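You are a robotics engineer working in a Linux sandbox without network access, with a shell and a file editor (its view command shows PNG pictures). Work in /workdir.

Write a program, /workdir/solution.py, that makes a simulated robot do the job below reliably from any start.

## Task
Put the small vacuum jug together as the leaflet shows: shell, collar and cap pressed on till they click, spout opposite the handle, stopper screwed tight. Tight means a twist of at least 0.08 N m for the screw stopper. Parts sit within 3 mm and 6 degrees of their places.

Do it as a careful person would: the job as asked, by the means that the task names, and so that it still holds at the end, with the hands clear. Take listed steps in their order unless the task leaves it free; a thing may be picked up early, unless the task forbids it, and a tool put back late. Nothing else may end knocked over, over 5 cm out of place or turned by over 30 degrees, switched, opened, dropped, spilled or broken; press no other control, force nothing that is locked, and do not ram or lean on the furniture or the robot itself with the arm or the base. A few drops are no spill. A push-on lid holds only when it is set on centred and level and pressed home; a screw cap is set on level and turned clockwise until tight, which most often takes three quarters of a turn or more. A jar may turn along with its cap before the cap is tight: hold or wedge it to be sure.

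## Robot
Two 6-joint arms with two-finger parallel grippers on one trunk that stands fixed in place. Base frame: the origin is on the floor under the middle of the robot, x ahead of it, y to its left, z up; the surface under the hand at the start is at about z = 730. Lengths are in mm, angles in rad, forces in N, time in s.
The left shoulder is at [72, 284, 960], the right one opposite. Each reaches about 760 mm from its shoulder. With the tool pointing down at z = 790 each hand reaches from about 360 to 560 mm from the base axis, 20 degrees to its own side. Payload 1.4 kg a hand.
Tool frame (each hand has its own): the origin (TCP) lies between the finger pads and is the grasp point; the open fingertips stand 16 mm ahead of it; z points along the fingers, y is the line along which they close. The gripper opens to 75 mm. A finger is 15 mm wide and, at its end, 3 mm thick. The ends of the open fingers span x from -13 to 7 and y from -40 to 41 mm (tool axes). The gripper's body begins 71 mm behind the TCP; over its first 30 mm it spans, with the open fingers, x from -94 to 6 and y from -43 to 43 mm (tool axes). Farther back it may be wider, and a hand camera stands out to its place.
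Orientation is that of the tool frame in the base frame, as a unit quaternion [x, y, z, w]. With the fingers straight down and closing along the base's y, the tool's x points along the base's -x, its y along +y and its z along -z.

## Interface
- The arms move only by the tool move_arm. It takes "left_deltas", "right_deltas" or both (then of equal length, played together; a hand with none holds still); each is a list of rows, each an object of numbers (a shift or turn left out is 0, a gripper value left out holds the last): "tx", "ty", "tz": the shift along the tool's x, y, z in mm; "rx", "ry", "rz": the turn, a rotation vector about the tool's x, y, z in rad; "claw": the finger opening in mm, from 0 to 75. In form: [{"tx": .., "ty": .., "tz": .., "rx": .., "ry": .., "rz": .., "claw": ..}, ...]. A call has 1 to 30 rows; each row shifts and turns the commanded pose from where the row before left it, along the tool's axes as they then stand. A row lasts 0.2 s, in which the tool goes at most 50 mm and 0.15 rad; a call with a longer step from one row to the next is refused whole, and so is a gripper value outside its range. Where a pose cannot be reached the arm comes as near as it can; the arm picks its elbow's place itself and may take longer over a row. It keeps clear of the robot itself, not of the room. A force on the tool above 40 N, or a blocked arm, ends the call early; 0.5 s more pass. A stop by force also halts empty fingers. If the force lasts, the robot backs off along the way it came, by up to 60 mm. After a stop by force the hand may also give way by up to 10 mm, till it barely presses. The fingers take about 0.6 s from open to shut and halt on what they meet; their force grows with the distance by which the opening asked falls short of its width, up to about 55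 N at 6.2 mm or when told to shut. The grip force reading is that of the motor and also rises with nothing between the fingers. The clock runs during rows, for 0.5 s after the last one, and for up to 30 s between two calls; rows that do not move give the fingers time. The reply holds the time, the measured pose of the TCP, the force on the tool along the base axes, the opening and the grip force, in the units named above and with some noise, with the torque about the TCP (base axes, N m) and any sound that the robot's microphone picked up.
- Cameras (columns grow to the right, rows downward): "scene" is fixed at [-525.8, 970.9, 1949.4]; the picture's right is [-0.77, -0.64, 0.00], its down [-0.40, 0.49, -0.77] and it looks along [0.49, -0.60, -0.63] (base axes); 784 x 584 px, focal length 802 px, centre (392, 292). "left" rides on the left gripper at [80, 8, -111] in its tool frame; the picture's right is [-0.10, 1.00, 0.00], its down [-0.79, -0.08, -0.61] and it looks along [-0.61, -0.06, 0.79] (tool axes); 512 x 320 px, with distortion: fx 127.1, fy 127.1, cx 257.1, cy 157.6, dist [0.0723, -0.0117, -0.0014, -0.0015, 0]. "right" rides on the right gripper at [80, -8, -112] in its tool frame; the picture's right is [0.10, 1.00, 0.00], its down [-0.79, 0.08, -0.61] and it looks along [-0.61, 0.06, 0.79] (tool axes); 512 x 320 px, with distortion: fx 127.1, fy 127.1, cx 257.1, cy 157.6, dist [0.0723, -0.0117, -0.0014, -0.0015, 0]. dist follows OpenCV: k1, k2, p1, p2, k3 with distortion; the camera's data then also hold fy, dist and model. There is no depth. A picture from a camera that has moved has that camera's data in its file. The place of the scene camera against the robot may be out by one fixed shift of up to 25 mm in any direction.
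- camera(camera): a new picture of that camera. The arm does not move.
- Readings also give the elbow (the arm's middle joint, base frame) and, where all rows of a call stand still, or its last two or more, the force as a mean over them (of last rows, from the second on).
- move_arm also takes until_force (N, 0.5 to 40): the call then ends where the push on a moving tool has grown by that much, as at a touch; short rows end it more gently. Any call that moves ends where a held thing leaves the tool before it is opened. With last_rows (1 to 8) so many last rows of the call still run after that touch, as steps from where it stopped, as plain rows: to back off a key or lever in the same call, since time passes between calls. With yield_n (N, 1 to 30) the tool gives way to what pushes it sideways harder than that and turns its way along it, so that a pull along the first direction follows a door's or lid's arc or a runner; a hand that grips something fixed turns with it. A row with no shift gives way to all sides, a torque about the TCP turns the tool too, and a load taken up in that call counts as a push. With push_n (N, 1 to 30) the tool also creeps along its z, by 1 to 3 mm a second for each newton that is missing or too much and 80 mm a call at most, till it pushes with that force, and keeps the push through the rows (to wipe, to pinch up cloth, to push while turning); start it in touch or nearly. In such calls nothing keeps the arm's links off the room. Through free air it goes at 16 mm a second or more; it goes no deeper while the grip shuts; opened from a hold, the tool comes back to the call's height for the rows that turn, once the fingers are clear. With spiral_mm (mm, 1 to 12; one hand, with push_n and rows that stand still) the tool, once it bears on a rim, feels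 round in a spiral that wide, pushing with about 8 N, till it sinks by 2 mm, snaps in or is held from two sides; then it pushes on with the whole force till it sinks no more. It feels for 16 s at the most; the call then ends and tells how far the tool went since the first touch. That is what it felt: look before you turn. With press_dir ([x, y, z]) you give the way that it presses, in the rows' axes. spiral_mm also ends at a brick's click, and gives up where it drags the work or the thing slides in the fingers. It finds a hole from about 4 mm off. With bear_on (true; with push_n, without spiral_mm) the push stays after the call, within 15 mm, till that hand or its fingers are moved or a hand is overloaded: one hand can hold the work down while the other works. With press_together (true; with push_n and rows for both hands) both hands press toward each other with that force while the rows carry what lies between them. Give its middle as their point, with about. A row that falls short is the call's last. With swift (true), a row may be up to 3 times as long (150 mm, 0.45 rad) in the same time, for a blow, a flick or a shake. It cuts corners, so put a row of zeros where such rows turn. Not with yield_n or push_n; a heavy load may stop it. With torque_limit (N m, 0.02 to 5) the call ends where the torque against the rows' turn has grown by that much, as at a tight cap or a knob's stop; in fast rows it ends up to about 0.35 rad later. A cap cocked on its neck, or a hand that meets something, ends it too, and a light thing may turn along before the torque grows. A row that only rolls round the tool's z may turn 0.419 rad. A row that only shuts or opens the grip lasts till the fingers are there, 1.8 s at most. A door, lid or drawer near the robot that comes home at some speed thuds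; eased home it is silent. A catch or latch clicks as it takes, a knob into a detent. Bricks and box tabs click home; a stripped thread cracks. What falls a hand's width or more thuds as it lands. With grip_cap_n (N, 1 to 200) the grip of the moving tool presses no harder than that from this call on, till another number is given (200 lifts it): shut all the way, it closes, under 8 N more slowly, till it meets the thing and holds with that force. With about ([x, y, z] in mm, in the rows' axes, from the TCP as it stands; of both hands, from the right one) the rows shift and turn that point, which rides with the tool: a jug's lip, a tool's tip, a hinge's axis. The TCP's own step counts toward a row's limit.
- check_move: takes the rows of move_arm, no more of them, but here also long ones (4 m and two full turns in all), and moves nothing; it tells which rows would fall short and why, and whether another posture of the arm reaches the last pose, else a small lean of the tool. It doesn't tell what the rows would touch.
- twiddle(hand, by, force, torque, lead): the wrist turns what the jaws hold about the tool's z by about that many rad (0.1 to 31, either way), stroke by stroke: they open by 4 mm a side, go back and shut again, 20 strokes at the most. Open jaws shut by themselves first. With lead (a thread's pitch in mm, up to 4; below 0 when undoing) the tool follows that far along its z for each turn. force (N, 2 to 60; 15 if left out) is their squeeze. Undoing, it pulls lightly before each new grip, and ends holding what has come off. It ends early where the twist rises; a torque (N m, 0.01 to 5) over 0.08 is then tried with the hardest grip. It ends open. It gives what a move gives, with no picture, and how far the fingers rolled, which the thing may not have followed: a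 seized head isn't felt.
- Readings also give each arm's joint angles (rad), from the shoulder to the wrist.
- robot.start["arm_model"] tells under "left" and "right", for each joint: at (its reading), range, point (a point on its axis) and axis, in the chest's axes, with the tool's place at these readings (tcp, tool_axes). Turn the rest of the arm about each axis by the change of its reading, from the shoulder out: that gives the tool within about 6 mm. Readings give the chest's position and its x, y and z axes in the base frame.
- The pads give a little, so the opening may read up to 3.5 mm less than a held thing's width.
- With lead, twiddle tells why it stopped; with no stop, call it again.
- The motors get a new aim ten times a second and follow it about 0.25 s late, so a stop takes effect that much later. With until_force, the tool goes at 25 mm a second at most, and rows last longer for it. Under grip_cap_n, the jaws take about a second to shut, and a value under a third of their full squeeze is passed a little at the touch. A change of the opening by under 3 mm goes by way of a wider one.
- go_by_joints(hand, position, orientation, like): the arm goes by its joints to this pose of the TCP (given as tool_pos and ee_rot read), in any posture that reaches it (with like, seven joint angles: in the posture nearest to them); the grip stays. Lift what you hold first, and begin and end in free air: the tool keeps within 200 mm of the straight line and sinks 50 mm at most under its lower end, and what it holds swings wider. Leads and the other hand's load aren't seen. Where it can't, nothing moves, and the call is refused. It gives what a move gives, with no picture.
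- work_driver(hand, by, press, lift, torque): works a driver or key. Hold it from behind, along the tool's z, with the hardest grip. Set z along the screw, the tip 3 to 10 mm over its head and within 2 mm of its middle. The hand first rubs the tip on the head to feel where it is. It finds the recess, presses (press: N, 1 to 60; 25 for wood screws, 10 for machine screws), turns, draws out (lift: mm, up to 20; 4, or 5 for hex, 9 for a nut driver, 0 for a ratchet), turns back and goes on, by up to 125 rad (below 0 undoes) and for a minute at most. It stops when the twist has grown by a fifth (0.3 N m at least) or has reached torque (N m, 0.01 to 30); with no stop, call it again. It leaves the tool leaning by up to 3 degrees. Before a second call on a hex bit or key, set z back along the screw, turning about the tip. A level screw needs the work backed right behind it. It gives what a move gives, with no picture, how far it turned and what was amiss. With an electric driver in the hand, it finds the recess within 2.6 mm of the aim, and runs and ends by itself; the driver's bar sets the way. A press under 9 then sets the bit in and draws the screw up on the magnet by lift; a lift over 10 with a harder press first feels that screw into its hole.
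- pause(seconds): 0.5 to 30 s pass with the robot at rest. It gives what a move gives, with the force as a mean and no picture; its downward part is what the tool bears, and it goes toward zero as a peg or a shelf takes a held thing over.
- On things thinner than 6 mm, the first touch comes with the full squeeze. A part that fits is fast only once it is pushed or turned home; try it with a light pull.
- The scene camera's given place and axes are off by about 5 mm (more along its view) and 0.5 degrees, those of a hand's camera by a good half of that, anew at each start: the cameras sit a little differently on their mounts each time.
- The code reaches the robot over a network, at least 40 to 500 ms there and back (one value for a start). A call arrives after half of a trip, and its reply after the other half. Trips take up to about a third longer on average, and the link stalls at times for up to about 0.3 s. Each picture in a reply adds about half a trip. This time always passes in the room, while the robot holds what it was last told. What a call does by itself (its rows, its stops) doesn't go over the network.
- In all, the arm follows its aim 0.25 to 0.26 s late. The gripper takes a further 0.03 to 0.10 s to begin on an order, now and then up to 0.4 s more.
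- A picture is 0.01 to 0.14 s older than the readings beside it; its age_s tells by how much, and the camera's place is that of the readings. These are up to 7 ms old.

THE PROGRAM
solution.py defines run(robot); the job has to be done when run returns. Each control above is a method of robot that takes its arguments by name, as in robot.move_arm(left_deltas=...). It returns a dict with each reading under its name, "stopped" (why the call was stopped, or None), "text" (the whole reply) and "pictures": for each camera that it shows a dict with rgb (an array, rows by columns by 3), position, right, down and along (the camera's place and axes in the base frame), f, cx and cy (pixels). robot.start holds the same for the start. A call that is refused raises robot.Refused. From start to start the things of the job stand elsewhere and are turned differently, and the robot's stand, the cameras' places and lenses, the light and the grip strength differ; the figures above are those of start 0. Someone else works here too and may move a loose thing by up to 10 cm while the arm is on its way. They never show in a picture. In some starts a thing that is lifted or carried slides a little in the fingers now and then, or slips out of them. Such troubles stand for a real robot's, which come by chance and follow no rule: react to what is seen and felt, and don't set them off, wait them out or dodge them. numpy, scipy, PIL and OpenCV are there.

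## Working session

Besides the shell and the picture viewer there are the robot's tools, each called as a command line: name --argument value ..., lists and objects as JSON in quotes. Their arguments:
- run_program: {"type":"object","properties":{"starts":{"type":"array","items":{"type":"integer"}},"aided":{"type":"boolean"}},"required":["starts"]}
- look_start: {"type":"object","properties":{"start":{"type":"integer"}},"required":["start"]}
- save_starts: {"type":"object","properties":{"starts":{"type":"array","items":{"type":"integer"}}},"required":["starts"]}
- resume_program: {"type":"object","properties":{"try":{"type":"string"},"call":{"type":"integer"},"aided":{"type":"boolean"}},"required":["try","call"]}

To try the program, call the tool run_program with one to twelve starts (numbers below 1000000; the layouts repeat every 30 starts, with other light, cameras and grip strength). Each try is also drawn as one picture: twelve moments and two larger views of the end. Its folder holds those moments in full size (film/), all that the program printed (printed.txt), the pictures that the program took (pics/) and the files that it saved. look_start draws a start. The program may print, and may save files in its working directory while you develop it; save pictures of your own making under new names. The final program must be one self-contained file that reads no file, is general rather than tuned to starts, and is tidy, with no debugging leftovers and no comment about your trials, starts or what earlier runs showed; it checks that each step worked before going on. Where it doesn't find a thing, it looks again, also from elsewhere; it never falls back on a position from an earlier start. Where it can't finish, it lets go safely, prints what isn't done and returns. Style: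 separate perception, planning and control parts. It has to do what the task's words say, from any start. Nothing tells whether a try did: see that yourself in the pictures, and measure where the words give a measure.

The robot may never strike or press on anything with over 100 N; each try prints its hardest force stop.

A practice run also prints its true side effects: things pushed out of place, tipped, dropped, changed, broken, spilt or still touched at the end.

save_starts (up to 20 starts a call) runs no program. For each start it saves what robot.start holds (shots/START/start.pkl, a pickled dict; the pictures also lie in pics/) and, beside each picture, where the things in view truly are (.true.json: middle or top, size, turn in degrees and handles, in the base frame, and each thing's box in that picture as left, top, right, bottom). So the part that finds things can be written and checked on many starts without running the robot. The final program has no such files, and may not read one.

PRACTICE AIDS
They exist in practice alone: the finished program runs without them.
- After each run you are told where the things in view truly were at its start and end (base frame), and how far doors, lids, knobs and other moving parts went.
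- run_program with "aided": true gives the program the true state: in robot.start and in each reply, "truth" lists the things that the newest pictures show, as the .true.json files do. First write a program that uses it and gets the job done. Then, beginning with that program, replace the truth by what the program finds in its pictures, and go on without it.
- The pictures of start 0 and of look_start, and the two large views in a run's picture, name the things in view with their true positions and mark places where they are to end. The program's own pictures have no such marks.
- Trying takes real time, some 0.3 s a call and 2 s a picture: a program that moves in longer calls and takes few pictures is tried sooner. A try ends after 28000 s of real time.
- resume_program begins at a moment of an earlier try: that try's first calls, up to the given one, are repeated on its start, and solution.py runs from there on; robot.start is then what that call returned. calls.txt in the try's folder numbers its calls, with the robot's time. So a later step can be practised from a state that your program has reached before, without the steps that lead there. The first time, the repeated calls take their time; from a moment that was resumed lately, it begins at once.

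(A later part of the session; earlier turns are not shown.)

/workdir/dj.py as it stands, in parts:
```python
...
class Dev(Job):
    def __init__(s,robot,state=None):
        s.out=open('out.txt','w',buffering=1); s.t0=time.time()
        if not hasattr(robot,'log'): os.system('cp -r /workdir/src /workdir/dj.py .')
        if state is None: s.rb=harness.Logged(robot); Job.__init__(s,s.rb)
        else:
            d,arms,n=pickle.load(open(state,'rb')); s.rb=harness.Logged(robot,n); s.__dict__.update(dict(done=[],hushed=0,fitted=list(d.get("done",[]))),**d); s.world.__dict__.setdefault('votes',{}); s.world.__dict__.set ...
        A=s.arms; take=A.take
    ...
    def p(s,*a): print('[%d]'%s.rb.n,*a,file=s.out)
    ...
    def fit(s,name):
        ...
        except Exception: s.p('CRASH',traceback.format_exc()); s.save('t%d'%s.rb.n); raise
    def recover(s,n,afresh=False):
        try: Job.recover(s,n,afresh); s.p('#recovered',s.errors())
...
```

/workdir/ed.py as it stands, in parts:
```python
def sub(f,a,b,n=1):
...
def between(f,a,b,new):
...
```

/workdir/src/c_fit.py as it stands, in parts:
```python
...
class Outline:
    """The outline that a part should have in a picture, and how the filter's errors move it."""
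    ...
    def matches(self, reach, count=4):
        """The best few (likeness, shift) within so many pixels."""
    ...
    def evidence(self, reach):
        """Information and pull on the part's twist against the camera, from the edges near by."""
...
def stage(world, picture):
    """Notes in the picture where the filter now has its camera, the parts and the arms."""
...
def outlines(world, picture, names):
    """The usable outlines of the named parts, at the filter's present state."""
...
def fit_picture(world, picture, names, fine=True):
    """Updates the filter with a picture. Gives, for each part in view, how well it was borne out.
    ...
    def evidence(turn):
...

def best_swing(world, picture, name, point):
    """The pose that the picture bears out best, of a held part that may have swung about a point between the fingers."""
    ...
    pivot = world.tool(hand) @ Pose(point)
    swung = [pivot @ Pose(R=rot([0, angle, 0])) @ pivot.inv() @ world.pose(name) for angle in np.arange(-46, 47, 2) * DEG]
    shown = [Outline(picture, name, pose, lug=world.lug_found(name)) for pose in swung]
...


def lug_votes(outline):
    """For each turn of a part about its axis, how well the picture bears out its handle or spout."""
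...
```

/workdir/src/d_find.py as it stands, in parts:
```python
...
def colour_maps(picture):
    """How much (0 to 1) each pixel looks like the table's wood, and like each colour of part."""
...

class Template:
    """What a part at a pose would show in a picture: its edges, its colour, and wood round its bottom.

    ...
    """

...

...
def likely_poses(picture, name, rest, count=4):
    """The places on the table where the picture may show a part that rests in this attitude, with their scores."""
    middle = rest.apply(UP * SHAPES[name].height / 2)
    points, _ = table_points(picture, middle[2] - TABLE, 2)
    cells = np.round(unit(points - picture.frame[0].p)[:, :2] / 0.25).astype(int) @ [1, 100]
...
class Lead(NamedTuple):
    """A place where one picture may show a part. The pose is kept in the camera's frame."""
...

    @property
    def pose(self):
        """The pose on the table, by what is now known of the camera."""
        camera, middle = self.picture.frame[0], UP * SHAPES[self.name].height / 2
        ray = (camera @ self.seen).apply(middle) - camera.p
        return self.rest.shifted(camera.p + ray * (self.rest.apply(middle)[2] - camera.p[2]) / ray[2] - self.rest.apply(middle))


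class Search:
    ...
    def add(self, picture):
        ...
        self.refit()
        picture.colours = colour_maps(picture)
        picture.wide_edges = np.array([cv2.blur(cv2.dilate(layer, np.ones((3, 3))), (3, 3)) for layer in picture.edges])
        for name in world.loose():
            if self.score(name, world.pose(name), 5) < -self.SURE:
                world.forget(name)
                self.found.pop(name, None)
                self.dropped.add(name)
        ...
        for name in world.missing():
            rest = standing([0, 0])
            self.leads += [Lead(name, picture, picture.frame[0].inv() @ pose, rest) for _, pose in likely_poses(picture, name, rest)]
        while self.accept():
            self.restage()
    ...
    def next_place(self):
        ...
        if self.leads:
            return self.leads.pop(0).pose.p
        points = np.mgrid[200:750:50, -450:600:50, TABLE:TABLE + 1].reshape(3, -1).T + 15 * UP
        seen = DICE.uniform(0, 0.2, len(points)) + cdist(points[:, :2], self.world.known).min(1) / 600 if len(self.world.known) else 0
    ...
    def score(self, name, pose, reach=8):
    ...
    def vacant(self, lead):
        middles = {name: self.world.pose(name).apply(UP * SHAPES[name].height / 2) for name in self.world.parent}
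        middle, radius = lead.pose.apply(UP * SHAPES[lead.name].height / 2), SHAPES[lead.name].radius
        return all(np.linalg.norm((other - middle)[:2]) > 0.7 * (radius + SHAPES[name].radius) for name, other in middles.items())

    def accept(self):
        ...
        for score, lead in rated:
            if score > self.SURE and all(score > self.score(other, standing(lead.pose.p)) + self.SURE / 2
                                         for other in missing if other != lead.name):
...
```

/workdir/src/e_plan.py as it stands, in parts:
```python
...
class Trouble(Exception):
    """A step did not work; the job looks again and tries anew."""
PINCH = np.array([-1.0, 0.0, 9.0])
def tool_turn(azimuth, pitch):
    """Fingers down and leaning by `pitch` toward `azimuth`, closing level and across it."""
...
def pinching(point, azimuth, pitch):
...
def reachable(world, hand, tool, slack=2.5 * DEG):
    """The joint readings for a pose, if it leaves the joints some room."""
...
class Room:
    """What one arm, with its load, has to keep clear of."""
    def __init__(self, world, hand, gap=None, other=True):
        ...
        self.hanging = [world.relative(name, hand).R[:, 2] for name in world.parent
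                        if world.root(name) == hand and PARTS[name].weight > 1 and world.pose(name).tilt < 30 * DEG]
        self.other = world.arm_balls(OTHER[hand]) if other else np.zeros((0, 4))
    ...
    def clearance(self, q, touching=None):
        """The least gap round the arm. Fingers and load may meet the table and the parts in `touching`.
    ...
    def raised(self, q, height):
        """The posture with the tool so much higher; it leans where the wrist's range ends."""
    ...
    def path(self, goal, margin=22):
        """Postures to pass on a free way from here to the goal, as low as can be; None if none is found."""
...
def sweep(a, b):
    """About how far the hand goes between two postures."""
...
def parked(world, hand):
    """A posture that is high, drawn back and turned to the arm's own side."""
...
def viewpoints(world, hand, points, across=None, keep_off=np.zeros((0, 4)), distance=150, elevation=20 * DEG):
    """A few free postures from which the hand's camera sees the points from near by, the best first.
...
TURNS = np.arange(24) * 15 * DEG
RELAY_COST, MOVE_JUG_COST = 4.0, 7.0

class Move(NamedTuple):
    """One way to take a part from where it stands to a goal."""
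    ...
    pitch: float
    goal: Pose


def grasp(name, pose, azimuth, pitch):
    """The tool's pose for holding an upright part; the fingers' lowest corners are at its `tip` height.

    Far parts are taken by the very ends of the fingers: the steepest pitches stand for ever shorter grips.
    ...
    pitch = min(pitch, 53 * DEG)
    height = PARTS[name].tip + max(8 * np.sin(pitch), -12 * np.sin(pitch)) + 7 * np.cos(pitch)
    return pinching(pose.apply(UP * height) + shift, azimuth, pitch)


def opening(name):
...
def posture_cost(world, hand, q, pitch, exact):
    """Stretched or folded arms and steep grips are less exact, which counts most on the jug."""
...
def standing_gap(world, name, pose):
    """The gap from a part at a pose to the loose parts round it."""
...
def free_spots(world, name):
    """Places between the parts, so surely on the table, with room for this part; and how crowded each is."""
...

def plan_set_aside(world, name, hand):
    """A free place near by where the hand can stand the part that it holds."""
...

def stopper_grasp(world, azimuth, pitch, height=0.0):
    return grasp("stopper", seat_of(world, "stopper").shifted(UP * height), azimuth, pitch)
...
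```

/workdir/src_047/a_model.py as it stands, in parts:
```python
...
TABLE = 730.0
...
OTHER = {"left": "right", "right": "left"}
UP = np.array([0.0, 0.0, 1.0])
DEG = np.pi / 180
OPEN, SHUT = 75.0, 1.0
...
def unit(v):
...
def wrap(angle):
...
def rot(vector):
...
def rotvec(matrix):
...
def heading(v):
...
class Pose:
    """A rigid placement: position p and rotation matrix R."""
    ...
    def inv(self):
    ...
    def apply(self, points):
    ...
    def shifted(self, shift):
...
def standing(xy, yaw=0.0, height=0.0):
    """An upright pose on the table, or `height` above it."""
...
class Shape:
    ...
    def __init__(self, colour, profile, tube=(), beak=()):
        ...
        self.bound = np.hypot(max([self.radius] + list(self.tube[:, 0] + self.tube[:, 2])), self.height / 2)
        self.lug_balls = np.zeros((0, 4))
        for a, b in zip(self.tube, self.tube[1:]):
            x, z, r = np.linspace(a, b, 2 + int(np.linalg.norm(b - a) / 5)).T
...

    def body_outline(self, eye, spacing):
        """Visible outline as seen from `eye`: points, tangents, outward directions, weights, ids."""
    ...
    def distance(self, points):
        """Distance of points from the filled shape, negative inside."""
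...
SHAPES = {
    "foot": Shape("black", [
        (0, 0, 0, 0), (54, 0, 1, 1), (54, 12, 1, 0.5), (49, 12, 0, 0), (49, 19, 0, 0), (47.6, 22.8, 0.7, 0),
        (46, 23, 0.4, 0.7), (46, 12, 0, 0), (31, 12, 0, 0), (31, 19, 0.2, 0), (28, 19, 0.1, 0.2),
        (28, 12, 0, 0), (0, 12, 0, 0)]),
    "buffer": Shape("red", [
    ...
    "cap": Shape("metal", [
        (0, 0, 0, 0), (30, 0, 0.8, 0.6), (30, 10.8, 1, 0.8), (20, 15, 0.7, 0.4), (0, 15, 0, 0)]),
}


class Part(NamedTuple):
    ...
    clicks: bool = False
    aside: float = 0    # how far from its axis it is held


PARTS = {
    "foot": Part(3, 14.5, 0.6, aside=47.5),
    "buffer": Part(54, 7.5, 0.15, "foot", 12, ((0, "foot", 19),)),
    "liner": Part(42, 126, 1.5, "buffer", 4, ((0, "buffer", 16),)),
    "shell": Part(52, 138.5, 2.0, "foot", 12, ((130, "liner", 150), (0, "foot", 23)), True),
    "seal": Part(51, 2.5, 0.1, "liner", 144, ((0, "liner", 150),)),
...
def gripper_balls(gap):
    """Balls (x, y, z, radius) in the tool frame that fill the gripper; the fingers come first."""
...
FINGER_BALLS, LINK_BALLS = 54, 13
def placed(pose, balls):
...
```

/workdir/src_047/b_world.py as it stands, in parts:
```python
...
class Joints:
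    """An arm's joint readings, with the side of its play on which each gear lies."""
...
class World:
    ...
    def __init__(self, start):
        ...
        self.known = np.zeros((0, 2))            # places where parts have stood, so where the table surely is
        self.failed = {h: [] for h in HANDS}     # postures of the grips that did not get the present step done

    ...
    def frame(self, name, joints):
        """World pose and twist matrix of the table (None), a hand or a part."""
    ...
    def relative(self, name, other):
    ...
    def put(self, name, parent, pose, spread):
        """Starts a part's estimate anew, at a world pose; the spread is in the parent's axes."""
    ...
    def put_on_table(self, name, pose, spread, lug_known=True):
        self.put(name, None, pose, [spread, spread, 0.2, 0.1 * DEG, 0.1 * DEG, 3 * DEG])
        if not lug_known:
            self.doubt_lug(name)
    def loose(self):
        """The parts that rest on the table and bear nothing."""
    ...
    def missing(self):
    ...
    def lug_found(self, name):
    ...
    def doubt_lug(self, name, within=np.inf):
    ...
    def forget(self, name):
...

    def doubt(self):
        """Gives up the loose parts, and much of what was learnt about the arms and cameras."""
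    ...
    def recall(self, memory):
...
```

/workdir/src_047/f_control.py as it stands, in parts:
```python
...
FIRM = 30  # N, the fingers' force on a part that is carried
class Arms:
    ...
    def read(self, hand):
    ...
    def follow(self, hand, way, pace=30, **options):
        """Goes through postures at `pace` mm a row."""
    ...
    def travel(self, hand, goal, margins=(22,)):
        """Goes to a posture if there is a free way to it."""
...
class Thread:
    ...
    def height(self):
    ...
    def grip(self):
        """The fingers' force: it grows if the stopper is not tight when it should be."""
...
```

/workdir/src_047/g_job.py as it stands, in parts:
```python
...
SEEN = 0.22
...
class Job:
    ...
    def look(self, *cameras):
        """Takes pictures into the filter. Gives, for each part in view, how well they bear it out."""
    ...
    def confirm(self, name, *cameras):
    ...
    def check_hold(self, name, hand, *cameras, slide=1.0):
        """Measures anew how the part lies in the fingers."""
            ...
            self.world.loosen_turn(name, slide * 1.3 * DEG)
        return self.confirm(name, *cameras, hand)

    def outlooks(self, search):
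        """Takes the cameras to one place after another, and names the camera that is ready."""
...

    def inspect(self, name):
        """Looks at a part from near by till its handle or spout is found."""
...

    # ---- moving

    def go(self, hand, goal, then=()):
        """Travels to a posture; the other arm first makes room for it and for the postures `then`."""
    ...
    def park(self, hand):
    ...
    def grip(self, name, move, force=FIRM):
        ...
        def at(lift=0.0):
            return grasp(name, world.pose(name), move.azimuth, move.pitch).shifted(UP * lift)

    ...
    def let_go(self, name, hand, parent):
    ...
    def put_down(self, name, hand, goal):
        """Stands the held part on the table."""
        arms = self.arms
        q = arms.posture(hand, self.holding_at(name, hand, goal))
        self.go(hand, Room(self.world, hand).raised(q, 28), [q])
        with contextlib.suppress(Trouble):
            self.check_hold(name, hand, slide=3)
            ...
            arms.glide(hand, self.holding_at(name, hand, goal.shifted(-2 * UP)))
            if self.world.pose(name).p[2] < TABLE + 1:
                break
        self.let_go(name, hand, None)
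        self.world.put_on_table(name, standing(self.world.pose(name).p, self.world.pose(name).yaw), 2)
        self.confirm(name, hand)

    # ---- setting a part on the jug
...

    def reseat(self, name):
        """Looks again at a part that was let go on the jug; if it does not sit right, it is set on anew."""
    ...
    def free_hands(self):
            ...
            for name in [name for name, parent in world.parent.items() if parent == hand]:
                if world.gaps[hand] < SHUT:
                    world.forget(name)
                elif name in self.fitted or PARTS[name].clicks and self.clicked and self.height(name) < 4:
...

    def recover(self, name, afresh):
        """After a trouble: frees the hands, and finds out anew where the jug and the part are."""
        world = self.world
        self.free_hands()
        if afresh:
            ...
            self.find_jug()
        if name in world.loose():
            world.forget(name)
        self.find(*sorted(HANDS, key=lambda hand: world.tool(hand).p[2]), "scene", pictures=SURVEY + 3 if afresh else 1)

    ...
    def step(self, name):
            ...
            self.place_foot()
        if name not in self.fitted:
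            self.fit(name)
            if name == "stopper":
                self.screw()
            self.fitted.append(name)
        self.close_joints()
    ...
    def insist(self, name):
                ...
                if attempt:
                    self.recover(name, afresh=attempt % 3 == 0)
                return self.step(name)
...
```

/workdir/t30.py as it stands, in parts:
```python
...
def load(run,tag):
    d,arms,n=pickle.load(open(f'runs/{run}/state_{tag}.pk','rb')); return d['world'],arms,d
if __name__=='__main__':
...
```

```bash
cd /workdir && cp -r src src_047b && python - <<'E'
from ed import *
# ---- model
sub('a','''        self.lug_balls = np.zeros((0, 4))
''','''        self.lying = min(np.arange(82, 99) * DEG, key=lambda lean: self.depth(lean) + np.cos(lean) * self.height / 2)
        self.lug_balls = np.zeros((0, 4))
''')
sub('a','''    def body_outline(self, eye, spacing):''','''    def depth(self, lean):
        """How far the body reaches below its origin when its axis leans so far from upright."""
        return (self.profile @ [np.sin(lean), -np.cos(lean)]).max()

    def body_outline(self, eye, spacing):''')
sub('a','''        (0, 0, 0, 0), (30, 0, 0.8, 0.6), (30, 10.8, 1, 0.8), (20, 15, 0.7, 0.4), (0, 15, 0, 0)]),
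}
''','''        (27.3, 0, 0.7, 0.7), (30, 0, 0.8, 0.6), (30, 10.8, 1, 0.8), (20, 15, 0.7, 0.4), (0, 15, 0, 0),
        (0, 9.8, 0, 0), (27.3, 9.8, 0, 0.8)]),
}


def middle_of(name, pose):
    return pose.apply(UP * SHAPES[name].height / 2)


def resting(name, xy, attitude):
    """The pose in which a part with this attitude rests on the table, its middle over a place."""
    pose = Pose(R=attitude)
    return pose.shifted(np.append(xy - middle_of(name, pose)[:2], TABLE + SHAPES[name].depth(pose.tilt)))


def attitudes(name, count):
    """How a part may rest after a fall: upright, upside down, or on its side in so many directions."""
    lying = [rot(UP * 2 * np.pi * k / count) @ rot([0, SHAPES[name].lying, 0]) for k in range(count)]
    inverted = [] if name in ("buffer", "liner", "shell") else [rot([0, np.pi, 0])]
    return [np.eye(3)] + inverted + lying
''')
sub('a','''    aside: float = 0    # how far from its axis it is held
''','''    aside: float = 0    # how far from its axis it is held

    @property
    def heavy(self):
        """Whether it swings in the fingers by its own weight, unless it hangs upright."""
        return self.weight > 1
''')
sub('a','''    @property
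    def tilt(self):
        return np.arccos(np.clip(self.R[2, 2], -1, 1))
''','''    @property
    def tilt(self):
        return np.arccos(np.clip(self.R[2, 2], -1, 1))

    @property
    def upright(self):
        return self.tilt < 30 * DEG
''')
# ---- world
sub('b','''        self.failed = {h: [] for h in HANDS} ''','''        self.fallen = set()                      # parts that may not stand upright
        self.failed = {h: [] for h in HANDS} ''')
sub('b','''0.1 * DEG, 0.1 * DEG, 3 * DEG])
        if not lug_known''','''0.1 * DEG, 0.1 * DEG, (3 + 6 * np.sin(pose.tilt)) * DEG])
        if not lug_known''')
# ---- find
sub('d','''        picture.colours = colour_maps(picture)
        picture.wide_edges = np.array([cv2.blur(cv2.dilate(layer, np.ones((3, 3))), (3, 3)) for layer in picture.edges])
''','''        prepare(picture)
''')
sub('d','''class Template:''','''def prepare(picture):
    """Adds the maps that templates need to a staged picture."""
    picture.colours = colour_maps(picture)
    picture.wide_edges = np.array([cv2.blur(cv2.dilate(layer, np.ones((3, 3))), (3, 3)) for layer in picture.edges])


class Template:''')
sub('d','''            rest = standing([0, 0])
            self.leads += [Lead(name, picture, picture.frame[0].inv() @ pose, rest) for _, pose in likely_poses(picture, name, rest)]
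''','''            rests = [resting(name, np.zeros(2), turn) for turn in (attitudes(name, 12) if name in world.fallen else [np.eye(3)])]
            found = sorted(((*hit, rest) for rest in rests for hit in likely_poses(picture, name, rest)), key=lambda f: -f[0])
            self.leads += [Lead(name, picture, picture.frame[0].inv() @ pose, rest) for _, pose, rest in found[:6]]
''')
sub('d','''        middles = {name: self.world.pose(name).apply(UP * SHAPES[name].height / 2) for name in self.world.parent}
        middle, radius = lead.pose.apply(UP * SHAPES[lead.name].height / 2), SHAPES[lead.name].radius
''','''        middles = {name: middle_of(name, self.world.pose(name)) for name in self.world.parent}
        middle, radius = middle_of(lead.name, lead.pose), SHAPES[lead.name].radius
''')
sub('d','''self.score(other, standing(lead.pose.p))''','''self.score(other, standing(middle_of(lead.name, lead.pose)))''')
sub('d','''    middle = rest.apply(UP * SHAPES[name].height / 2)
''','''    middle = middle_of(name, rest)
''')
sub('d','''            return self.leads.pop(0).pose.p
''','''            return self.leads.pop(0).pose.p
''')
s=open('src/d_find.py').read()
s+='''

def rest_trials(world, album, name, place):
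    """The likeliest rests of a fallen part round a place, each fitted to the pictures: (support, filter's memory)."""
    memory, rated = world.memory(), []
    for attitude in attitudes(name, 24):
        pose = resting(name, place, attitude)
        for reach, rough in (40, True), (8, False):
            scores, shifts = zip(*(Template(picture, name, pose, rough).best(reach) for picture in album))
            pose = pose.shifted(np.median(shifts, 0))
        rated.append((sum(scores) + 1000 * (abs(attitude[2, 2]) > 0.9), pose))
    for _, pose in sorted(rated, key=lambda r: -r[0])[:8]:
        world.recall(memory)
        world.put_on_table(name, pose, 10, lug_known=False)
        for picture in album:
            fit_picture(world, picture, list(world.parent), fine=False)
        for picture in album:
            fit_picture(world, picture, list(world.parent))
        shown = [outline for picture in album for outline in outlines(world, picture, [name])]
        for outline in shown:
            outline.evidence(1.5)
        yield sum(outline.support for outline in shown) / len(album), world.memory()


def choose_rest(world, album, name):
    """Gives a fallen part the attitude that pictures from near by bear out best, and tells how well they do."""
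    place = middle_of(name, world.pose(name))[:2]
    world.forget(name)
    for picture in album:
        stage(world, picture)
        prepare(picture)
    support, memory = max(rest_trials(world, album, name, place), key=lambda trial: trial[0])
    world.recall(memory)
    return support
'''
open('src/d_find.py','w').write(s)
# ---- plan
sub('e','''PARTS[name].weight > 1 and world.pose(name).tilt < 30 * DEG]''','''PARTS[name].heavy and world.pose(name).upright]''')
sub('e','''    goal: Pose


def grasp(''','''    goal: Pose = None
    along: float = None  # where on its axis a part is pinched that does not stand upright

    def tool(self, name, pose):
        if self.along is None:
            return grasp(name, pose, self.azimuth, self.pitch)
        return pinching(pose.apply(UP * self.along), self.azimuth, self.pitch)


def pinch_height(name, pitch):
    """The height of the pinch above a part's bottom that puts the fingers' lowest corners at its `tip` height."""
    return PARTS[name].tip + max(8 * np.sin(pitch), -12 * np.sin(pitch)) + 7 * max(np.cos(pitch), 0)


def grasp(''')
sub('e','''    """The tool's pose for holding an upright part; the fingers' lowest corners are at its `tip` height.
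''','''    """The tool's pose for holding an upright part.
''')
sub('e','''    height = PARTS[name].tip + max(8 * np.sin(pitch), -12 * np.sin(pitch)) + 7 * np.cos(pitch)
    return pinching(pose.apply(UP * height) + shift, azimuth, pitch)
''','''    return pinching(pose.apply(UP * pinch_height(name, pitch)) + shift, azimuth, pitch)
''')
between('e','def plan_set_aside(','def stopper_grasp(','''def pitch_against(axis):
    """The hand's pitch against a part whose axis is given in the tool's frame."""
    return np.arctan2(-axis[0], -axis[2])


def laid(name, hold, lean, spot, azimuth):
    """Where a held part rests on a spot with its axis at this lean, and the hand over it points toward the azimuth."""
    pitch = min((wrap(pitch_against(hold.R[2]) + side * lean) for side in (-1, 1)), key=abs)
    rough = Pose(R=tool_turn(azimuth, pitch) @ hold.R.T)
    return resting(name, spot, rot(unit(np.cross(UP, rough.R[:, 2])) * (lean - rough.tilt)) @ rough.R)


def table_gap(tool):
    """The gap from the table to the gripper behind the fingertips."""
    balls = gripper_balls(OPEN)
    balls = placed(tool, balls[balls[:, 2] < -25])
    return (balls[:, 2] - balls[:, 3]).min() - TABLE


def table_grip(world, room, name, tool):
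    """The cost of a hand's pose at a part on the table. The table itself is left to table_gap."""
    q = reachable(world, room.hand, tool, 4 * DEG)
    if q is None or reachable(world, room.hand, tool.shifted(UP * 25)) is None or (gap := room.clearance(q, [name])) < 2:
        return np.inf
    return (posture_cost(world, room.hand, q, 0, False) + sweep(q, world.joints[room.hand].q) / 800 + (max(0, 22 - gap) / 9) ** 2
            + sum(3 * np.exp(-(sweep(q, failed) / 100) ** 2) for failed in world.failed[room.hand]))


def room_over_table(world, hand, name):
    room = Room(world, hand, opening(name), other=False)
    room.floor -= 30
    return room


def can_raise(world, name, pose):
    """Whether a hand reaches a lying part aslant from its top's side, so that a turn of the wrist stands it up."""
    point, top = middle_of(name, pose), heading(pose.R[:, 2])
    return any(reachable(world, hand, pinching(point, azimuth, pitch), 8 * DEG) is not None
               for hand in HANDS for azimuth, pitch in ((top + np.pi, 50 * DEG), (top, -41 * DEG)))


def plan_set_aside(world, name, hand):
    """A free place near by where the hand can stand the part that it holds; a fallen one, as upright as can be."""
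    here, hold, base = world.pose(name), world.relative(hand, name), world.kin[hand].base[:2]
    room = room_over_table(world, hand, name)
    spots = sorted(((crowding + np.linalg.norm(spot - here.p[:2]) / 150, spot) for spot, crowding in free_spots(world, name)),
                   key=lambda s: s[0])
    for lean in (0, SHAPES[name].lying, np.pi) if name in world.fallen else (0,):
        best = np.inf, None
        for (cost, spot), aside in itertools.product(spots, np.arange(-120, 121, 20) * DEG):
            goal = laid(name, hold, lean, spot, heading(spot - base) + aside)
            if cost > best[0] or table_gap(goal @ hold) < -1:
                break
            if np.isfinite(cost := cost + table_grip(world, room, name, goal @ hold)) and standing_gap(world, name, goal) > 12:
                best = min(best, (cost + RELAY_COST * (lean and not can_raise(world, name, goal)), goal), key=lambda b: b[0])
        if best[1]:
            return best[1]
    raise Trouble("there is no place to put the %s down" % name)


def plan_turn(world, name):
    """A grip on a fallen part with which it can be given a quarter turn toward upright, or else be moved."""
    pose, shape, best = world.pose(name), SHAPES[name], (np.inf, None)
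    inverted = pose.tilt > 135 * DEG
    azimuths = TURNS if inverted else heading(pose.R[:, 2]) + np.array([0, np.pi])
    rooms, fingers = [room_over_table(world, hand, name) for hand in HANDS], gripper_balls(PARTS[name].width)[:FINGER_BALLS]
    for room, azimuth, pitch in itertools.product(rooms, azimuths, np.arange(-50, 56, 3) * DEG):
        along = (shape.height - pinch_height(name, pitch) if inverted
                 else pinch_height(name, pitch_against(pose.R[:, 2] @ tool_turn(azimuth, pitch))))
        move = Move(room.hand, azimuth, pitch, along=along)
        tool = move.tool(name, pose)
        hold = pose.inv() @ tool
        if table_gap(tool) > 2 and (shape.distance(hold.apply(fingers[:, :3])) - fingers[:, 3]).min() > -2.5:
            if PARTS[name].heavy:
                cost = ((pitch - 10 * DEG) / (25 * DEG)) ** 2 + 10 * (reachable(world, room.hand, tool.shifted(UP * 100)) is None)
            else:
                gap = min(table_gap(tool), table_gap(laid(name, hold, shape.lying * inverted, np.zeros(2), 0) @ hold))
                cost = 3 * RELAY_COST + (pitch / (30 * DEG)) ** 2 if gap < 2 else (max(0, 14 - gap) / 6) ** 2
            if cost < best[0]:
                best = min(best, (cost + table_grip(world, room, name, tool), move), key=lambda b: b[0])
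    if not np.isfinite(best[0]):
        raise Trouble("no arm can take the fallen " + name)
    return best[1]


''')
# ---- job
sub('g','''        return self.confirm(name, *cameras, hand)

''','''        support = self.look(*cameras, hand)
        if support.get(name, 0) < SEEN:
            self.find_swing(name, hand)
            raise Trouble("the %s does not lie in the fingers as it did" % name)
        return support

    def find_swing(self, name, hand):
        """Looks how far a held part has swung about the line between the fingers."""
        world, picture, memory = self.world, self.arms.picture(hand), self.world.memory()
        world.put(name, hand, best_swing(world, picture, name, PINCH), [2, 0.6, 2, DEG, 3 * DEG, DEG])
        if fit_picture(world, picture, [name]).get(name, [0])[0] < 2 * SEEN:
            world.recall(memory)

''')
sub('c','''np.arange(-46, 47, 2) * DEG''','''np.arange(-46, 47, 2) * DEG''')
between('g','    def inspect(self, name):','    # ---- moving','''    def close_views(self, name, *elevations):
        """Takes the nearer hand's camera to a part, each time from another side, and names it when it is there."""
        world, across = self.world, None
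        for elevation in elevations:
            points = placed(world.pose(name), SHAPES[name].balls())[:, :3]
            hand = min(HANDS, key=lambda h: np.linalg.norm(points.mean(0) - world.kin[h].base))
            self.park(OTHER[hand])
            any(self.arms.travel(hand, q) for q in viewpoints(world, hand, points, across, distance=190, elevation=elevation * DEG))
            yield hand
            across = (world.tool(hand) @ world.mount[hand]).p - points.mean(0)

    def need(self, name):
        if name in self.world.missing():
            raise Trouble("cannot find the " + name)

    def inspect(self, name):
        """Looks at a part from near by till its handle or spout is found."""
        self.need(name)
        views = self.close_views(name, 60, 60, 60)
        while name in self.world.votes:
            if (hand := next(views, None)) is None:
                raise Trouble("it is not clear which way the %s is turned" % name)
            self.confirm(name, hand)

    def examine(self, name):
        """Finds out how a fallen part has come to rest."""
        self.need(name)
        if choose_rest(self.world, [self.arms.picture(hand) for hand in self.close_views(name, 55, 30, 40)], name) < 1.5 * SEEN:
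            raise Trouble("it is not clear how the %s lies" % name)

''')
sub('g','''            return grasp(name, world.pose(name), move.azimuth, move.pitch).shifted(UP * lift)''','''            return move.tool(name, world.pose(name)).shifted(UP * lift)''')
sub('g','''        """Stands the held part on the table."""
        arms = self.arms
''','''        """Puts the held part on the table."""
        world, arms = self.world, self.arms
''')
sub('g','''        self.go(hand, Room(self.world, hand).raised(q, 28), [q])
        with''','''        self.go(hand, Room(world, hand).raised(q, 28), [q])
        with''')
sub('g','''            if self.world.pose(name).p[2] < TABLE + 1:
                break
        self.let_go(name, hand, None)
        self.world.put_on_table(name, standing(self.world.pose(name).p, self.world.pose(name).yaw), 2)
        self.confirm(name, hand)
''','''            if world.pose(name).p[2] < goal.p[2] + 1:
                break
        self.let_go(name, hand, None)
        pose = world.pose(name)
        attitude = rot(UP * rotvec(pose.R @ goal.R.T)[2]) @ goal.R
        world.put_on_table(name, resting(name, middle_of(name, pose)[:2], attitude), 2)
        if name not in world.fallen:
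            self.confirm(name, hand)
''')
sub('g','''    def reseat(self, name):''','''    def turn_over(self, name):
        """Gives a fallen part a quarter turn: a light one by the wrist, a heavy one swings upright in a loose grip."""
        world, arms, heavy = self.world, self.arms, PARTS[name].heavy
        world.votes.pop(name, None)
        move = plan_turn(world, name)
        hand = move.hand
        self.grip(name, move, 14 if heavy else FIRM)
        arms.weight[hand] = PARTS[name].weight
        room, q = Room(world, hand), arms.read(hand)
        arms.follow(hand, [room.raised(q, h) for h in np.linspace(0, SHAPES[name].height if heavy else 28, 6)[1:]], 6)
        if heavy:
            arms.fingers(hand, 0, FIRM)
            world.put(name, hand, hanging(world, name, PINCH), [3, 0.6, 3, DEG, 5 * DEG, DEG])
            self.find_swing(name, hand)
        self.check_hold(name, hand, slide=2)
        self.put_down(name, hand, plan_set_aside(world, name, hand))

    def stand_up(self, name):
        for _ in range(5):
            self.examine(name)
            if self.world.pose(name).upright:
                self.world.doubt_lug(name)
                return self.world.fallen.discard(name)
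            self.turn_over(name)
        raise Trouble("the %s does not stay upright" % name)

    def reseat(self, name):''')
sub('g','''            world.forget(name)
            raise Trouble("the %s is not on the jug" % name)''','''            world.lose(name)
            raise Trouble("the %s is not on the jug" % name)''')
sub('g','''                if world.gaps[hand] < SHUT:
                    world.forget(name)''','''                if world.gaps[hand] < SHUT:
                    world.lose(name)''')
sub('b','''    def doubt(self):''','''    def lose(self, name):
        """Gives up a part that may have fallen. The foot is never lifted far enough to tip."""
        self.forget(name)
        self.fallen |= {name} - {"foot"}

    def doubt(self):''')
sub('g','''    def recover(self, name, afresh):
        """After a trouble: frees the hands, and finds out anew where the jug and the part are."""
        world = self.world
''','''    def recover(self, name, attempt):
        """After a trouble: frees the hands, and finds out anew where the jug and the part are."""
        world, afresh = self.world, attempt % 3 == 0
''')
sub('g','''        if name in world.loose():
            world.forget(name)
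''','''        if name in world.loose() + world.missing():
            world.lose(name) if attempt > 1 else world.forget(name)
''')
sub('g','''self.recover(name, afresh=attempt % 3 == 0)''','''self.recover(name, attempt)''')
sub('g','''        if name not in self.fitted:
            self.fit(name)
''','''        if name not in self.fitted:
            if name in self.world.fallen:
                self.stand_up(name)
            self.fit(name)
''')
between('c','def best_swing(','def lug_votes(','''def swings(world, name, point, angles):
    """The poses of a held part if it has swung by these angles about the line that joins the fingers at a point."""
    pivot = world.tool(world.parent[name]) @ Pose(point)
    return [pivot @ Pose(R=rot([0, angle, 0])) @ pivot.inv() @ world.pose(name) for angle in angles * DEG]


def hanging(world, name, point):
    return min(swings(world, name, point, np.arange(-180, 180, 2)), key=lambda pose: pose.tilt)


def best_swing(world, picture, name, point):
    """The swing of a held part that the picture bears out best."""
    stage(world, picture)
    shown = [Outline(picture, name, pose, lug=world.lug_found(name)) for pose in swings(world, name, point, np.arange(-60, 61, 2))]
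    return max(shown, key=lambda outline: outline.matches(4)[0][0] if outline.usable else 0).pose


''')
E
sed -i "s/def recover(s,n,afresh=False):/def recover(s,n,afresh=1):/; s/s.world.__dict__.setdefault('votes',{});/s.world.__dict__.setdefault('votes',{}); s.world.__dict__.setdefault('fallen',set());/" dj.py
sed -i "s/d,arms,n=pickle.load(open(f'runs\/{run}\/state_{tag}.pk','rb')); return/d,arms,n=pickle.load(open(f'runs\/{run}\/state_{tag}.pk','rb')); d['world'].__dict__.setdefault('fallen',set()); return/" t30.py
cat > t60.py <<'E'
from t30 import *
import time
rng=np.random.default_rng(1)
print({n:round(s.lying/DEG) for n,s in SHAPES.items()})
for name in ('cap','seal','stopper','collar','infuser','liner','shell','buffer'):
  for trial in range(int(sys.argv[1])):
    W,A,d=load(['046_start165','046_start168','046_start173'][trial%3],'pre_'+name); W.fallen.add(name)
    for h in HANDS: W.joints[h]=Joints(parked(W,h)); W.gaps[h]=75
    sp=free_spots(W,name); at=attitudes(name,24)
    for _ in range(100):
        pose=resting(name,sp[rng.integers(len(sp))][0]+rng.normal(0,30,2),at[1] if trial%2 and len(at)>25 else at[rng.integers(2,len(at))]@rot(UP*rng.choice([-1,1])*1.3))
        if standing_gap(W,name,pose)>10: break
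    W.put_on_table(name,pose,2); o='%s %s tilt %d:'%(name,pose.p[:2].round(),pose.tilt/DEG); t0=time.time()
    try:
      for k in range(5):
        if W.pose(name).upright: break
        m=plan_turn(W,name); tool=m.tool(name,W.pose(name)); h=m.hand; q=reachable(W,h,tool); P=W.pose(name)
        W.joints[h]=Joints(q); W.put(name,h,P,np.ones(6)); W.gaps[h]=PARTS[name].width; W.joints[h]=Joints(Room(W,h).raised(q,SHAPES[name].height if PARTS[name].heavy else 28))
        if PARTS[name].heavy: W.put(name,h,hanging(W,name,PINCH),np.ones(6))
        g=plan_set_aside(W,name,h); t2=g@W.relative(h,name); R=Room(W,h); goal=R.raised(reachable(W,h,t2),28)
        way=next((mg for mg in (22,12,6) if R.path(goal,mg)),None)
        o+=' | %s p%d g%d -> t%d p%d g%d m%s'%(h[0],m.pitch/DEG,table_gap(tool),g.tilt/DEG,pitch_against(t2.R[2])/DEG,table_gap(t2),way)
        W.put_on_table(name,g,2); W.joints[h]=Joints(parked(W,h)); W.gaps[h]=75
    except Trouble as e: o+=' TROUBLE %s'%e
    print(o,'%.0fs'%(time.time()-t0),flush=True)
E
OMP_NUM_THREADS=1 timeout 550 python t60.py 6
```

```text
{'foot': 98, 'buffer': 90, 'liner': 90, 'shell': 94, 'seal': 89, 'collar': 90, 'infuser': 85, 'stopper': 90, 'cap': 90}
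cap [501.  25.] tilt 90: | l p7 g58 -> t90 p6 g58 m22 | l p52 g15 -> t0 p-38 g9 m22 1s
cap [ 656. -188.] tilt 180: | r p46 g14 -> t90 p-44 g12 m22 | l p55 g7 -> t0 p-35 g15 m22 2s
cap [ 403. -113.] tilt 90: | r p-44 g12 -> t0 p46 g14 m22 1s
cap [ 369. -368.] tilt 180: | r p46 g14 -> t90 p-44 g12 m22 | r p-44 g12 -> t0 p46 g14 m22 2s
cap [576. -98.] tilt 90: | l p55 g7 -> t0 p-35 g15 m22 1s
cap [439. -65.] tilt 180: | r p46 g14 -> t89 p-44 g12 m22 | r p-2 g57 -> t89 p-2 g57 m22 | r p-2 g57 -> t90 p-2 g57 m22 | r p-2 g57 -> t90 p-2 g57 m22 | r p-2 g57 -> t90 p-2 g57 m22 3s
seal [ 558. -114.] tilt 89: | r p25 g51 -> t89 p24 g51 m22 | l p52 g11 -> t0 p-37 g11 m22 1s
seal [467. 330.] tilt 180: | l p-38 g9 -> t89 p52 g8 m22 | l p-8 g50 -> t89 p-8 g50 m22 | l p-8 g50 -> t89 p-8 g50 m22 | l p-8 g50 -> t89 p-8 g50 m22 | l p-8 g50 -> t89 p-8 g50 m22 2s
seal [ 451. -183.] tilt 89: | r p4 g53 -> t89 p3 g53 m22 | r p1 g53 -> t89 p0 g53 m22 | r p1 g53 -> t89 p0 g53 m22 | r p1 g53 -> t89 p0 g53 m22 | r p1 g53 -> t89 p0 g53 m22 1s
seal [450. 247.] tilt 180: | l p-38 g9 -> t89 p52 g8 m22 | l p-41 g14 -> t0 p47 g9 m22 2s
seal [391. 336.] tilt 89: | l p1 g53 -> t89 p0 g53 m22 | l p-41 g14 -> t0 p47 g9 m22 1s
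seal [482.  91.] tilt 180: | l p-38 g9 -> t89 p53 g8 m22 | l p-14 g46 -> t89 p-13 g46 m22 | l p-14 g46 -> t89 p-13 g46 m22 | l p-14 g46 -> t89 p-13 g46 m22 | l p-14 g46 -> t89 p-13 g46 m22 3s
stopper [482.  96.] tilt 90: | l p49 g20 -> t0 p-41 g14 m22 1s
stopper [ 517. -297.] tilt 180: | r p49 g17 -> t90 p-40 g15 m22 | r p-38 g21 -> t0 p52 g9 m22 2s
stopper [510. -48.] tilt 90: | l p52 g12 -> t0 p-38 g20 m22 1s
stopper [ 494. -375.] tilt 180: | r p49 g17 -> t90 p-41 g15 m22 | r p1 g55 -> t90 p0 g55 m22 | r p1 g55 -> t90 p0 g55 m22 | r p1 g55 -> t90 p0 g55 m22 | r p1 g55 -> t89 p0 g55 m22 2s
stopper [527.  96.] tilt 90: TROUBLE no arm can take the fallen stopper 0s
stopper [385.  53.] tilt 180: | l p49 g17 -> t90 p-40 g15 m22 | l p-11 g49 -> t89 p-10 g49 m22 | l p-11 g49 -> t90 p-10 g49 m22 | l p-11 g49 -> t89 p-10 g49 m22 | l p-11 g49 -> t90 p-10 g49 m22 2s
collar [ 441. -287.] tilt 90: TROUBLE no arm can take the fallen collar 0s
collar [ 566. -111.] tilt 180: | r p49 g26 -> t90 p-40 g18 m22 | l p43 g39 -> t0 p-47 g12 m22 2s
collar [576. -84.] tilt 90: TROUBLE no arm can take the fallen collar 0s
collar [549.  77.] tilt 180: | l p49 g26 -> t90 p-41 g18 m22 TROUBLE no arm can take the fallen collar 1s
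collar [591. -86.] tilt 90: TROUBLE no arm can take the fallen collar 0s
collar [ 400. -163.] tilt 180: | r p-38 g29 -> t90 p51 g15 m22 TROUBLE no arm can take the fallen collar 2s
infuser [ 600. -197.] tilt 85: | r p25 g49 -> t0 p-60 g35 m22 1s
infuser [ 543. -321.] tilt 180: | r p-50 g53 -> t85 p44 g19 m22 | r p13 g50 -> t0 p-72 g13 m22 2s
infuser [ 396. -105.] tilt 85: | r p-14 g42 -> t0 p70 g13 m22 1s
infuser [ 494. -370.] tilt 180: | r p-50 g53 -> t85 p44 g19 m22 | r p10 g50 -> t0 p-75 g8 m22 2s
infuser [410. 294.] tilt 85: | l p-11 g45 -> t0 p73 g5 m22 1s
infuser [ 426. -118.] tilt 180: | r p-50 g53 -> t85 p45 g19 m22 | r p13 g50 -> t0 p-72 g13 m22 2s
liner [ 532. -435.] tilt 90: | r p16 g67 -> t0 p15 g161 m22 1s
liner [440. -17.] tilt 90: | r p34 g63 -> t0 p33 g156 m22 0s
liner [437. 130.] tilt 90: | l p10 g68 -> t0 p9 g167 m22 0s
liner [ 683. -178.] tilt 90: | l p52 g25 -> t0 p51 g124 m22 1s
liner [ 598. -275.] tilt 90: TROUBLE no arm can take the fallen liner 0s
liner [438. 149.] tilt 90: | l p10 g68 -> t0 p9 g167 m22 0s
shell [585. 342.] tilt 94: | l p10 g72 -> t0 p9 g179 m22 0s
shell [544.  55.] tilt 94: | r p13 g71 -> t0 p12 g179 m22 0s
shell [298.  86.] tilt 94: | l p10 g72 -> t0 p9 g174 m22 0s
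shell [416. -59.] tilt 94: | l p10 g72 -> t0 p9 g174 m22 1s
shell [587. 143.] tilt 94: | r p-44 g26 -> t0 p-44 g131 m22 0s
shell [315. 130.] tilt 94: | l p13 g72 -> t0 p12 g174 m22 1s
buffer [ 581. -218.] tilt 90: | r p52 g12 -> t0 p-38 g14 m22 0s
buffer [ 659. -212.] tilt 90: | r p52 g12 -> t0 p-38 g14 m22 0s
buffer [469.  40.] tilt 90: | r p46 g28 -> t0 p-44 g3 m22 0s
buffer [ 586. -155.] tilt 90: | r p31 g51 -> t89 p30 g51 m22 | r p-11 g49 -> t90 p-11 g49 m22 | r p-11 g49 -> t90 p-11 g49 m22 | r p-11 g49 -> t90 p-11 g49 m22 | r p-11 g49 -> t90 p-11 g49 m22 2s
buffer [437.  64.] tilt 90: | l p-26 g37 -> t90 p-26 g37 m22 | r p52 g12 -> t0 p-38 g14 m22 1s
buffer [ 413. -138.] tilt 90: | r p46 g28 -> t0 p-44 g3 m22 0s
```

```bash
cd /workdir && python - <<'E'
from ed import *
between('e','def table_grip(','def stopper_grasp(','''def table_grip(world, room, name, tool):
    """The cost of a hand's pose at a part on the table. The table itself is left to table_gap."""
    q = reachable(world, room.hand, tool, 4 * DEG)
    if q is None or reachable(world, room.hand, tool.shifted(UP * 25)) is None or (gap := room.clearance(q, [name])) < 2:
        return np.inf
    return (posture_cost(world, room.hand, q, 0, False) + sweep(q, world.joints[room.hand].q) / 1000 + (max(0, 22 - gap) / 9) ** 2
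            + sum(2 * np.exp(-(sweep(q, failed) / 100) ** 2) for failed in world.failed[room.hand]))


def room_round(world, hand, name):
    """The room for an open hand at a part on the table."""
    room = Room(world, hand, opening(name), other=False)
    room.load, room.bulk, room.floor = room.load[:0], room.bulk[len(room.load):], room.floor - 30
    return room


def turning_grip(world, name, pose):
    """The best (cost, Move) for a fallen part: a grip that allows a quarter turn toward upright, or else any grip."""
    shape, best, inverted = SHAPES[name], (np.inf, None), pose.tilt > 135 * DEG
    azimuths = TURNS if inverted else heading(pose.R[:, 2]) + np.array([0, np.pi])
    rooms, fingers = [room_round(world, hand, name) for hand in HANDS], gripper_balls(PARTS[name].width)[:FINGER_BALLS]
    for room, azimuth, pitch in itertools.product(rooms, azimuths, np.arange(-50, 56, 3) * DEG):
        along = (shape.height - pinch_height(name, pitch) if inverted
                 else pinch_height(name, pitch_against(pose.R[:, 2] @ tool_turn(azimuth, pitch))))
        move, room.things[name] = Move(room.hand, azimuth, pitch, along=along), pose
        tool = move.tool(name, pose)
        hold = pose.inv() @ tool
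        turned = laid(name, hold, shape.lying * inverted, np.zeros(2), 0)
        gap = min(table_gap(tool), table_gap(turned @ hold))
        if PARTS[name].heavy:
            cost = ((pitch - 10 * DEG) / (25 * DEG)) ** 2 + 10 * (reachable(world, room.hand, tool.shifted(UP * 100)) is None)
        elif gap > 2 and on_table(name, turned):
            cost = 3 * (max(0, 30 - gap) / 20) ** 3
        else:
            cost = SHIFT_COST + (pitch / (30 * DEG)) ** 2
        if cost < best[0] and table_gap(tool) > 2 and (shape.distance(hold.apply(fingers[:, :3])) - fingers[:, 3]).min() > -2.5:
            best = min(best, (cost + table_grip(world, room, name, tool), move), key=lambda b: b[0])
    return best


def on_table(name, pose):
    """Whether a part can rest at a pose, or its lug would be in the table."""
    return (pose.apply(SHAPES[name].lug_balls[:, :3])[:, 2] > TABLE).all()


def plan_set_aside(world, name, hand):
    """A free place near by where the hand can stand the part that it holds; a fallen one, as upright as can be."""
    here, hold, base = world.pose(name), world.relative(hand, name), world.kin[hand].base[:2]
    room, spots = room_round(world, hand, name), free_spots(world, name)
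    spots = sorted(((crowding + np.linalg.norm(spot - here.p[:2]) / 150, spot) for spot, crowding in spots), key=lambda s: s[0])
    for lean in (0, SHAPES[name].lying, np.pi) if name in world.fallen else (0,):
        options = []
        for aside in np.arange(-120, 121, 20) * DEG:
            found = [(np.inf, None)] * 2
            for cost, spot in spots:
                goal = laid(name, hold, lean, spot, heading(spot - base) + aside)
                if cost > found[-1][0] or table_gap(goal @ hold) < -1:
                    break
                if np.isfinite(cost := cost + table_grip(world, room, name, goal @ hold)) and standing_gap(world, name, goal) > 12:
                    found = sorted(found + [(cost, goal)], key=lambda f: f[0])[:-1]
            options += [(cost + (lean and min(turning_grip(world, name, goal)[0], 100)), goal) for cost, goal in found if goal]
        if options:
            return min(options, key=lambda o: o[0])[1]
    raise Trouble("there is no place to put the %s down" % name)


''')
sub('e','RELAY_COST, MOVE_JUG_COST = 4.0, 7.0','RELAY_COST, MOVE_JUG_COST, SHIFT_COST = 4.0, 7.0, 16.0')
sub('g','''        move = plan_turn(world, name)
        hand = move.hand
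''','''        cost, move = turning_grip(world, name, world.pose(name))
        if not np.isfinite(cost):
            raise Trouble("no arm can take the fallen " + name)
        hand = move.hand
''')
E
sed -i "s/m=plan_turn(W,name);/c,m=turning_grip(W,name,W.pose(name)); o+=' c%.0f'%c\n        if c>1e9: break\n        0;/; s/\*1.3))/*(1.3 if name=='shell' else .87)))/" t60.py
OMP_NUM_THREADS=1 timeout 570 python t60.py 6
```

```text
{'foot': 98, 'buffer': 90, 'liner': 90, 'shell': 94, 'seal': 89, 'collar': 90, 'infuser': 85, 'stopper': 90, 'cap': 90}
cap [501.  25.] tilt 90: c23 | l p7 g58 -> t90 p6 g58 m22 c3 | l p-44 g12 -> t0 p45 g14 m22 4s
cap [ 656. -188.] tilt 180: c3 | r p46 g14 -> t90 p-44 g12 m22 c3 | r p-44 g12 -> t0 p45 g14 m22 3s
cap [ 403. -113.] tilt 90: c3 | r p-44 g12 -> t0 p46 g14 m22 2s
cap [ 369. -368.] tilt 180: c3 | r p46 g14 -> t90 p-44 g12 m22 c3 | r p-44 g12 -> t0 p45 g14 m22 4s
cap [576. -98.] tilt 90: c6 | l p52 g15 -> t0 p-38 g9 m22 1s
cap [439. -65.] tilt 180: c3 | r p46 g14 -> t89 p-44 g12 m22 c3 | r p-44 g12 -> t0 p46 g14 m22 6s
seal [ 558. -114.] tilt 89: c18 | r p25 g51 -> t89 p24 g51 m22 c3 | r p52 g11 -> t0 p-37 g11 m22 4s
seal [467. 330.] tilt 180: c5 | l p-38 g9 -> t89 p52 g8 m22 c4 | l p-41 g14 -> t0 p47 g9 m22 3s
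seal [ 451. -183.] tilt 89: c17 | r p4 g53 -> t89 p3 g53 m22 c3 | r p52 g11 -> t0 p-37 g11 m22 3s
seal [450. 247.] tilt 180: c5 | l p-38 g9 -> t89 p52 g8 m22 c4 | l p-41 g14 -> t0 p47 g9 m22 4s
seal [391. 336.] tilt 89: c17 | l p1 g53 -> t89 p0 g53 m22 c3 | l p52 g11 -> t0 p-37 g11 m22 3s
seal [482.  91.] tilt 180: c5 | l p-38 g9 -> t89 p53 g8 m22 c6 | r p52 g11 -> t0 p-37 g11 m12 4s
stopper [482.  96.] tilt 90: c2 | l p49 g20 -> t0 p-41 g14 m22 1s
stopper [ 517. -297.] tilt 180: c2 | r p49 g17 -> t90 p-40 g15 m22 c2 | r p49 g20 -> t0 p-40 g14 m22 3s
stopper [510. -48.] tilt 90: c3 | l p49 g20 -> t0 p-41 g14 m22 1s
stopper [ 494. -375.] tilt 180: c2 | r p49 g17 -> t90 p-41 g15 m22 c2 | r p49 g20 -> t0 p-41 g14 m22 4s
stopper [527.  96.] tilt 90: cinf 0s
stopper [385.  53.] tilt 180: c2 | l p49 g17 -> t90 p-40 g15 m22 c2 | l p-41 g15 -> t0 p49 g17 m22 3s
collar [ 441. -287.] tilt 90: c17 | r p4 g57 -> t89 p3 g57 m22 c1 | r p49 g23 -> t0 p-41 g23 m22 3s
collar [ 566. -111.] tilt 180: c1 | r p-41 g23 -> t90 p49 g23 m22 c2 | l p46 g31 -> t0 p-44 g18 m22 4s
collar [576. -84.] tilt 90: c19 | r p37 g52 -> t90 p36 g52 m22 c1 | r p49 g23 -> t0 p-41 g23 m22 3s
collar [549.  77.] tilt 180: c1 | l p-41 g23 -> t89 p48 g23 m22 cinf 3s
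collar [591. -86.] tilt 90: c1 | r p49 g23 -> t0 p-40 g23 m22 1s
collar [ 400. -163.] tilt 180: c1 | r p-41 g23 -> t89 p48 g23 m22 cinf 3s
infuser [ 600. -197.] tilt 85: c1 | r p25 g49 -> t0 p-60 g35 m22 1s
infuser [ 543. -321.] tilt 180: c1 | r p-50 g53 -> t85 p44 g19 m22 c1 | r p22 g49 -> t0 p-63 g29 m22 3s
infuser [ 396. -105.] tilt 85: c1 | r p-20 g38 -> t0 p64 g30 m22 1s
infuser [ 494. -370.] tilt 180: c1 | r p-50 g53 -> t85 p44 g19 m22 c1 | r p19 g50 -> t0 p-66 g24 m22 4s
infuser [410. 294.] tilt 85: c11 | l p-11 g45 -> t0 p73 g5 m22 1s
infuser [ 426. -118.] tilt 180: c1 | r p-50 g53 -> t85 p45 g19 m22 c1 | r p-20 g38 -> t0 p64 g30 m22 4s
liner [ 532. -435.] tilt 90: c1 | r p16 g67 -> t0 p15 g161 m22 1s
liner [440. -17.] tilt 90: c4 | r p34 g63 -> t0 p33 g156 m22 1s
liner [437. 130.] tilt 90: c1 | l p10 g68 -> t0 p9 g167 m22 0s
liner [ 683. -178.] tilt 90: c5 | l p52 g25 -> t0 p51 g124 m22 1s
liner [ 598. -275.] tilt 90: cinf 0s
liner [438. 149.] tilt 90: c1 | l p10 g68 -> t0 p9 g167 m22 0s
shell [585. 342.] tilt 94: c1 | l p10 g72 -> t0 p9 g179 m22 1s
shell [544.  55.] tilt 94: c1 | r p13 g71 -> t0 p12 g179 m22 1s
shell [298.  86.] tilt 94: c1 | l p10 g72 -> t0 p9 g174 m22 1s
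shell [416. -59.] tilt 94: c1 | l p10 g72 -> t0 p9 g174 m22 1s
shell [587. 143.] tilt 94: c8 | r p-44 g26 -> t0 p-44 g131 m22 0s
shell [315. 130.] tilt 94: c1 | l p13 g72 -> t0 p12 g174 m22 1s
buffer [ 581. -218.] tilt 90: c4 | r p52 g12 -> t0 p-38 g14 m22 1s
buffer [ 659. -212.] tilt 90: c3 | r p52 g12 -> t0 p-38 g14 m22 1s
buffer [469.  40.] tilt 90: c11 | r p46 g28 -> t0 p-44 g3 m22 1s
buffer [ 586. -155.] tilt 90: c19 | r p31 g51 -> t89 p30 g51 m22 c3 | l p52 g12 -> t0 p-38 g14 m22 4s
buffer [437.  64.] tilt 90: c18 | l p-26 g37 -> t90 p-26 g37 m22 c3 | l p52 g12 -> t0 p-38 g14 m22 3s
buffer [ 413. -138.] tilt 90: c9 | r p49 g20 -> t0 p-41 g9 m22 1s
```

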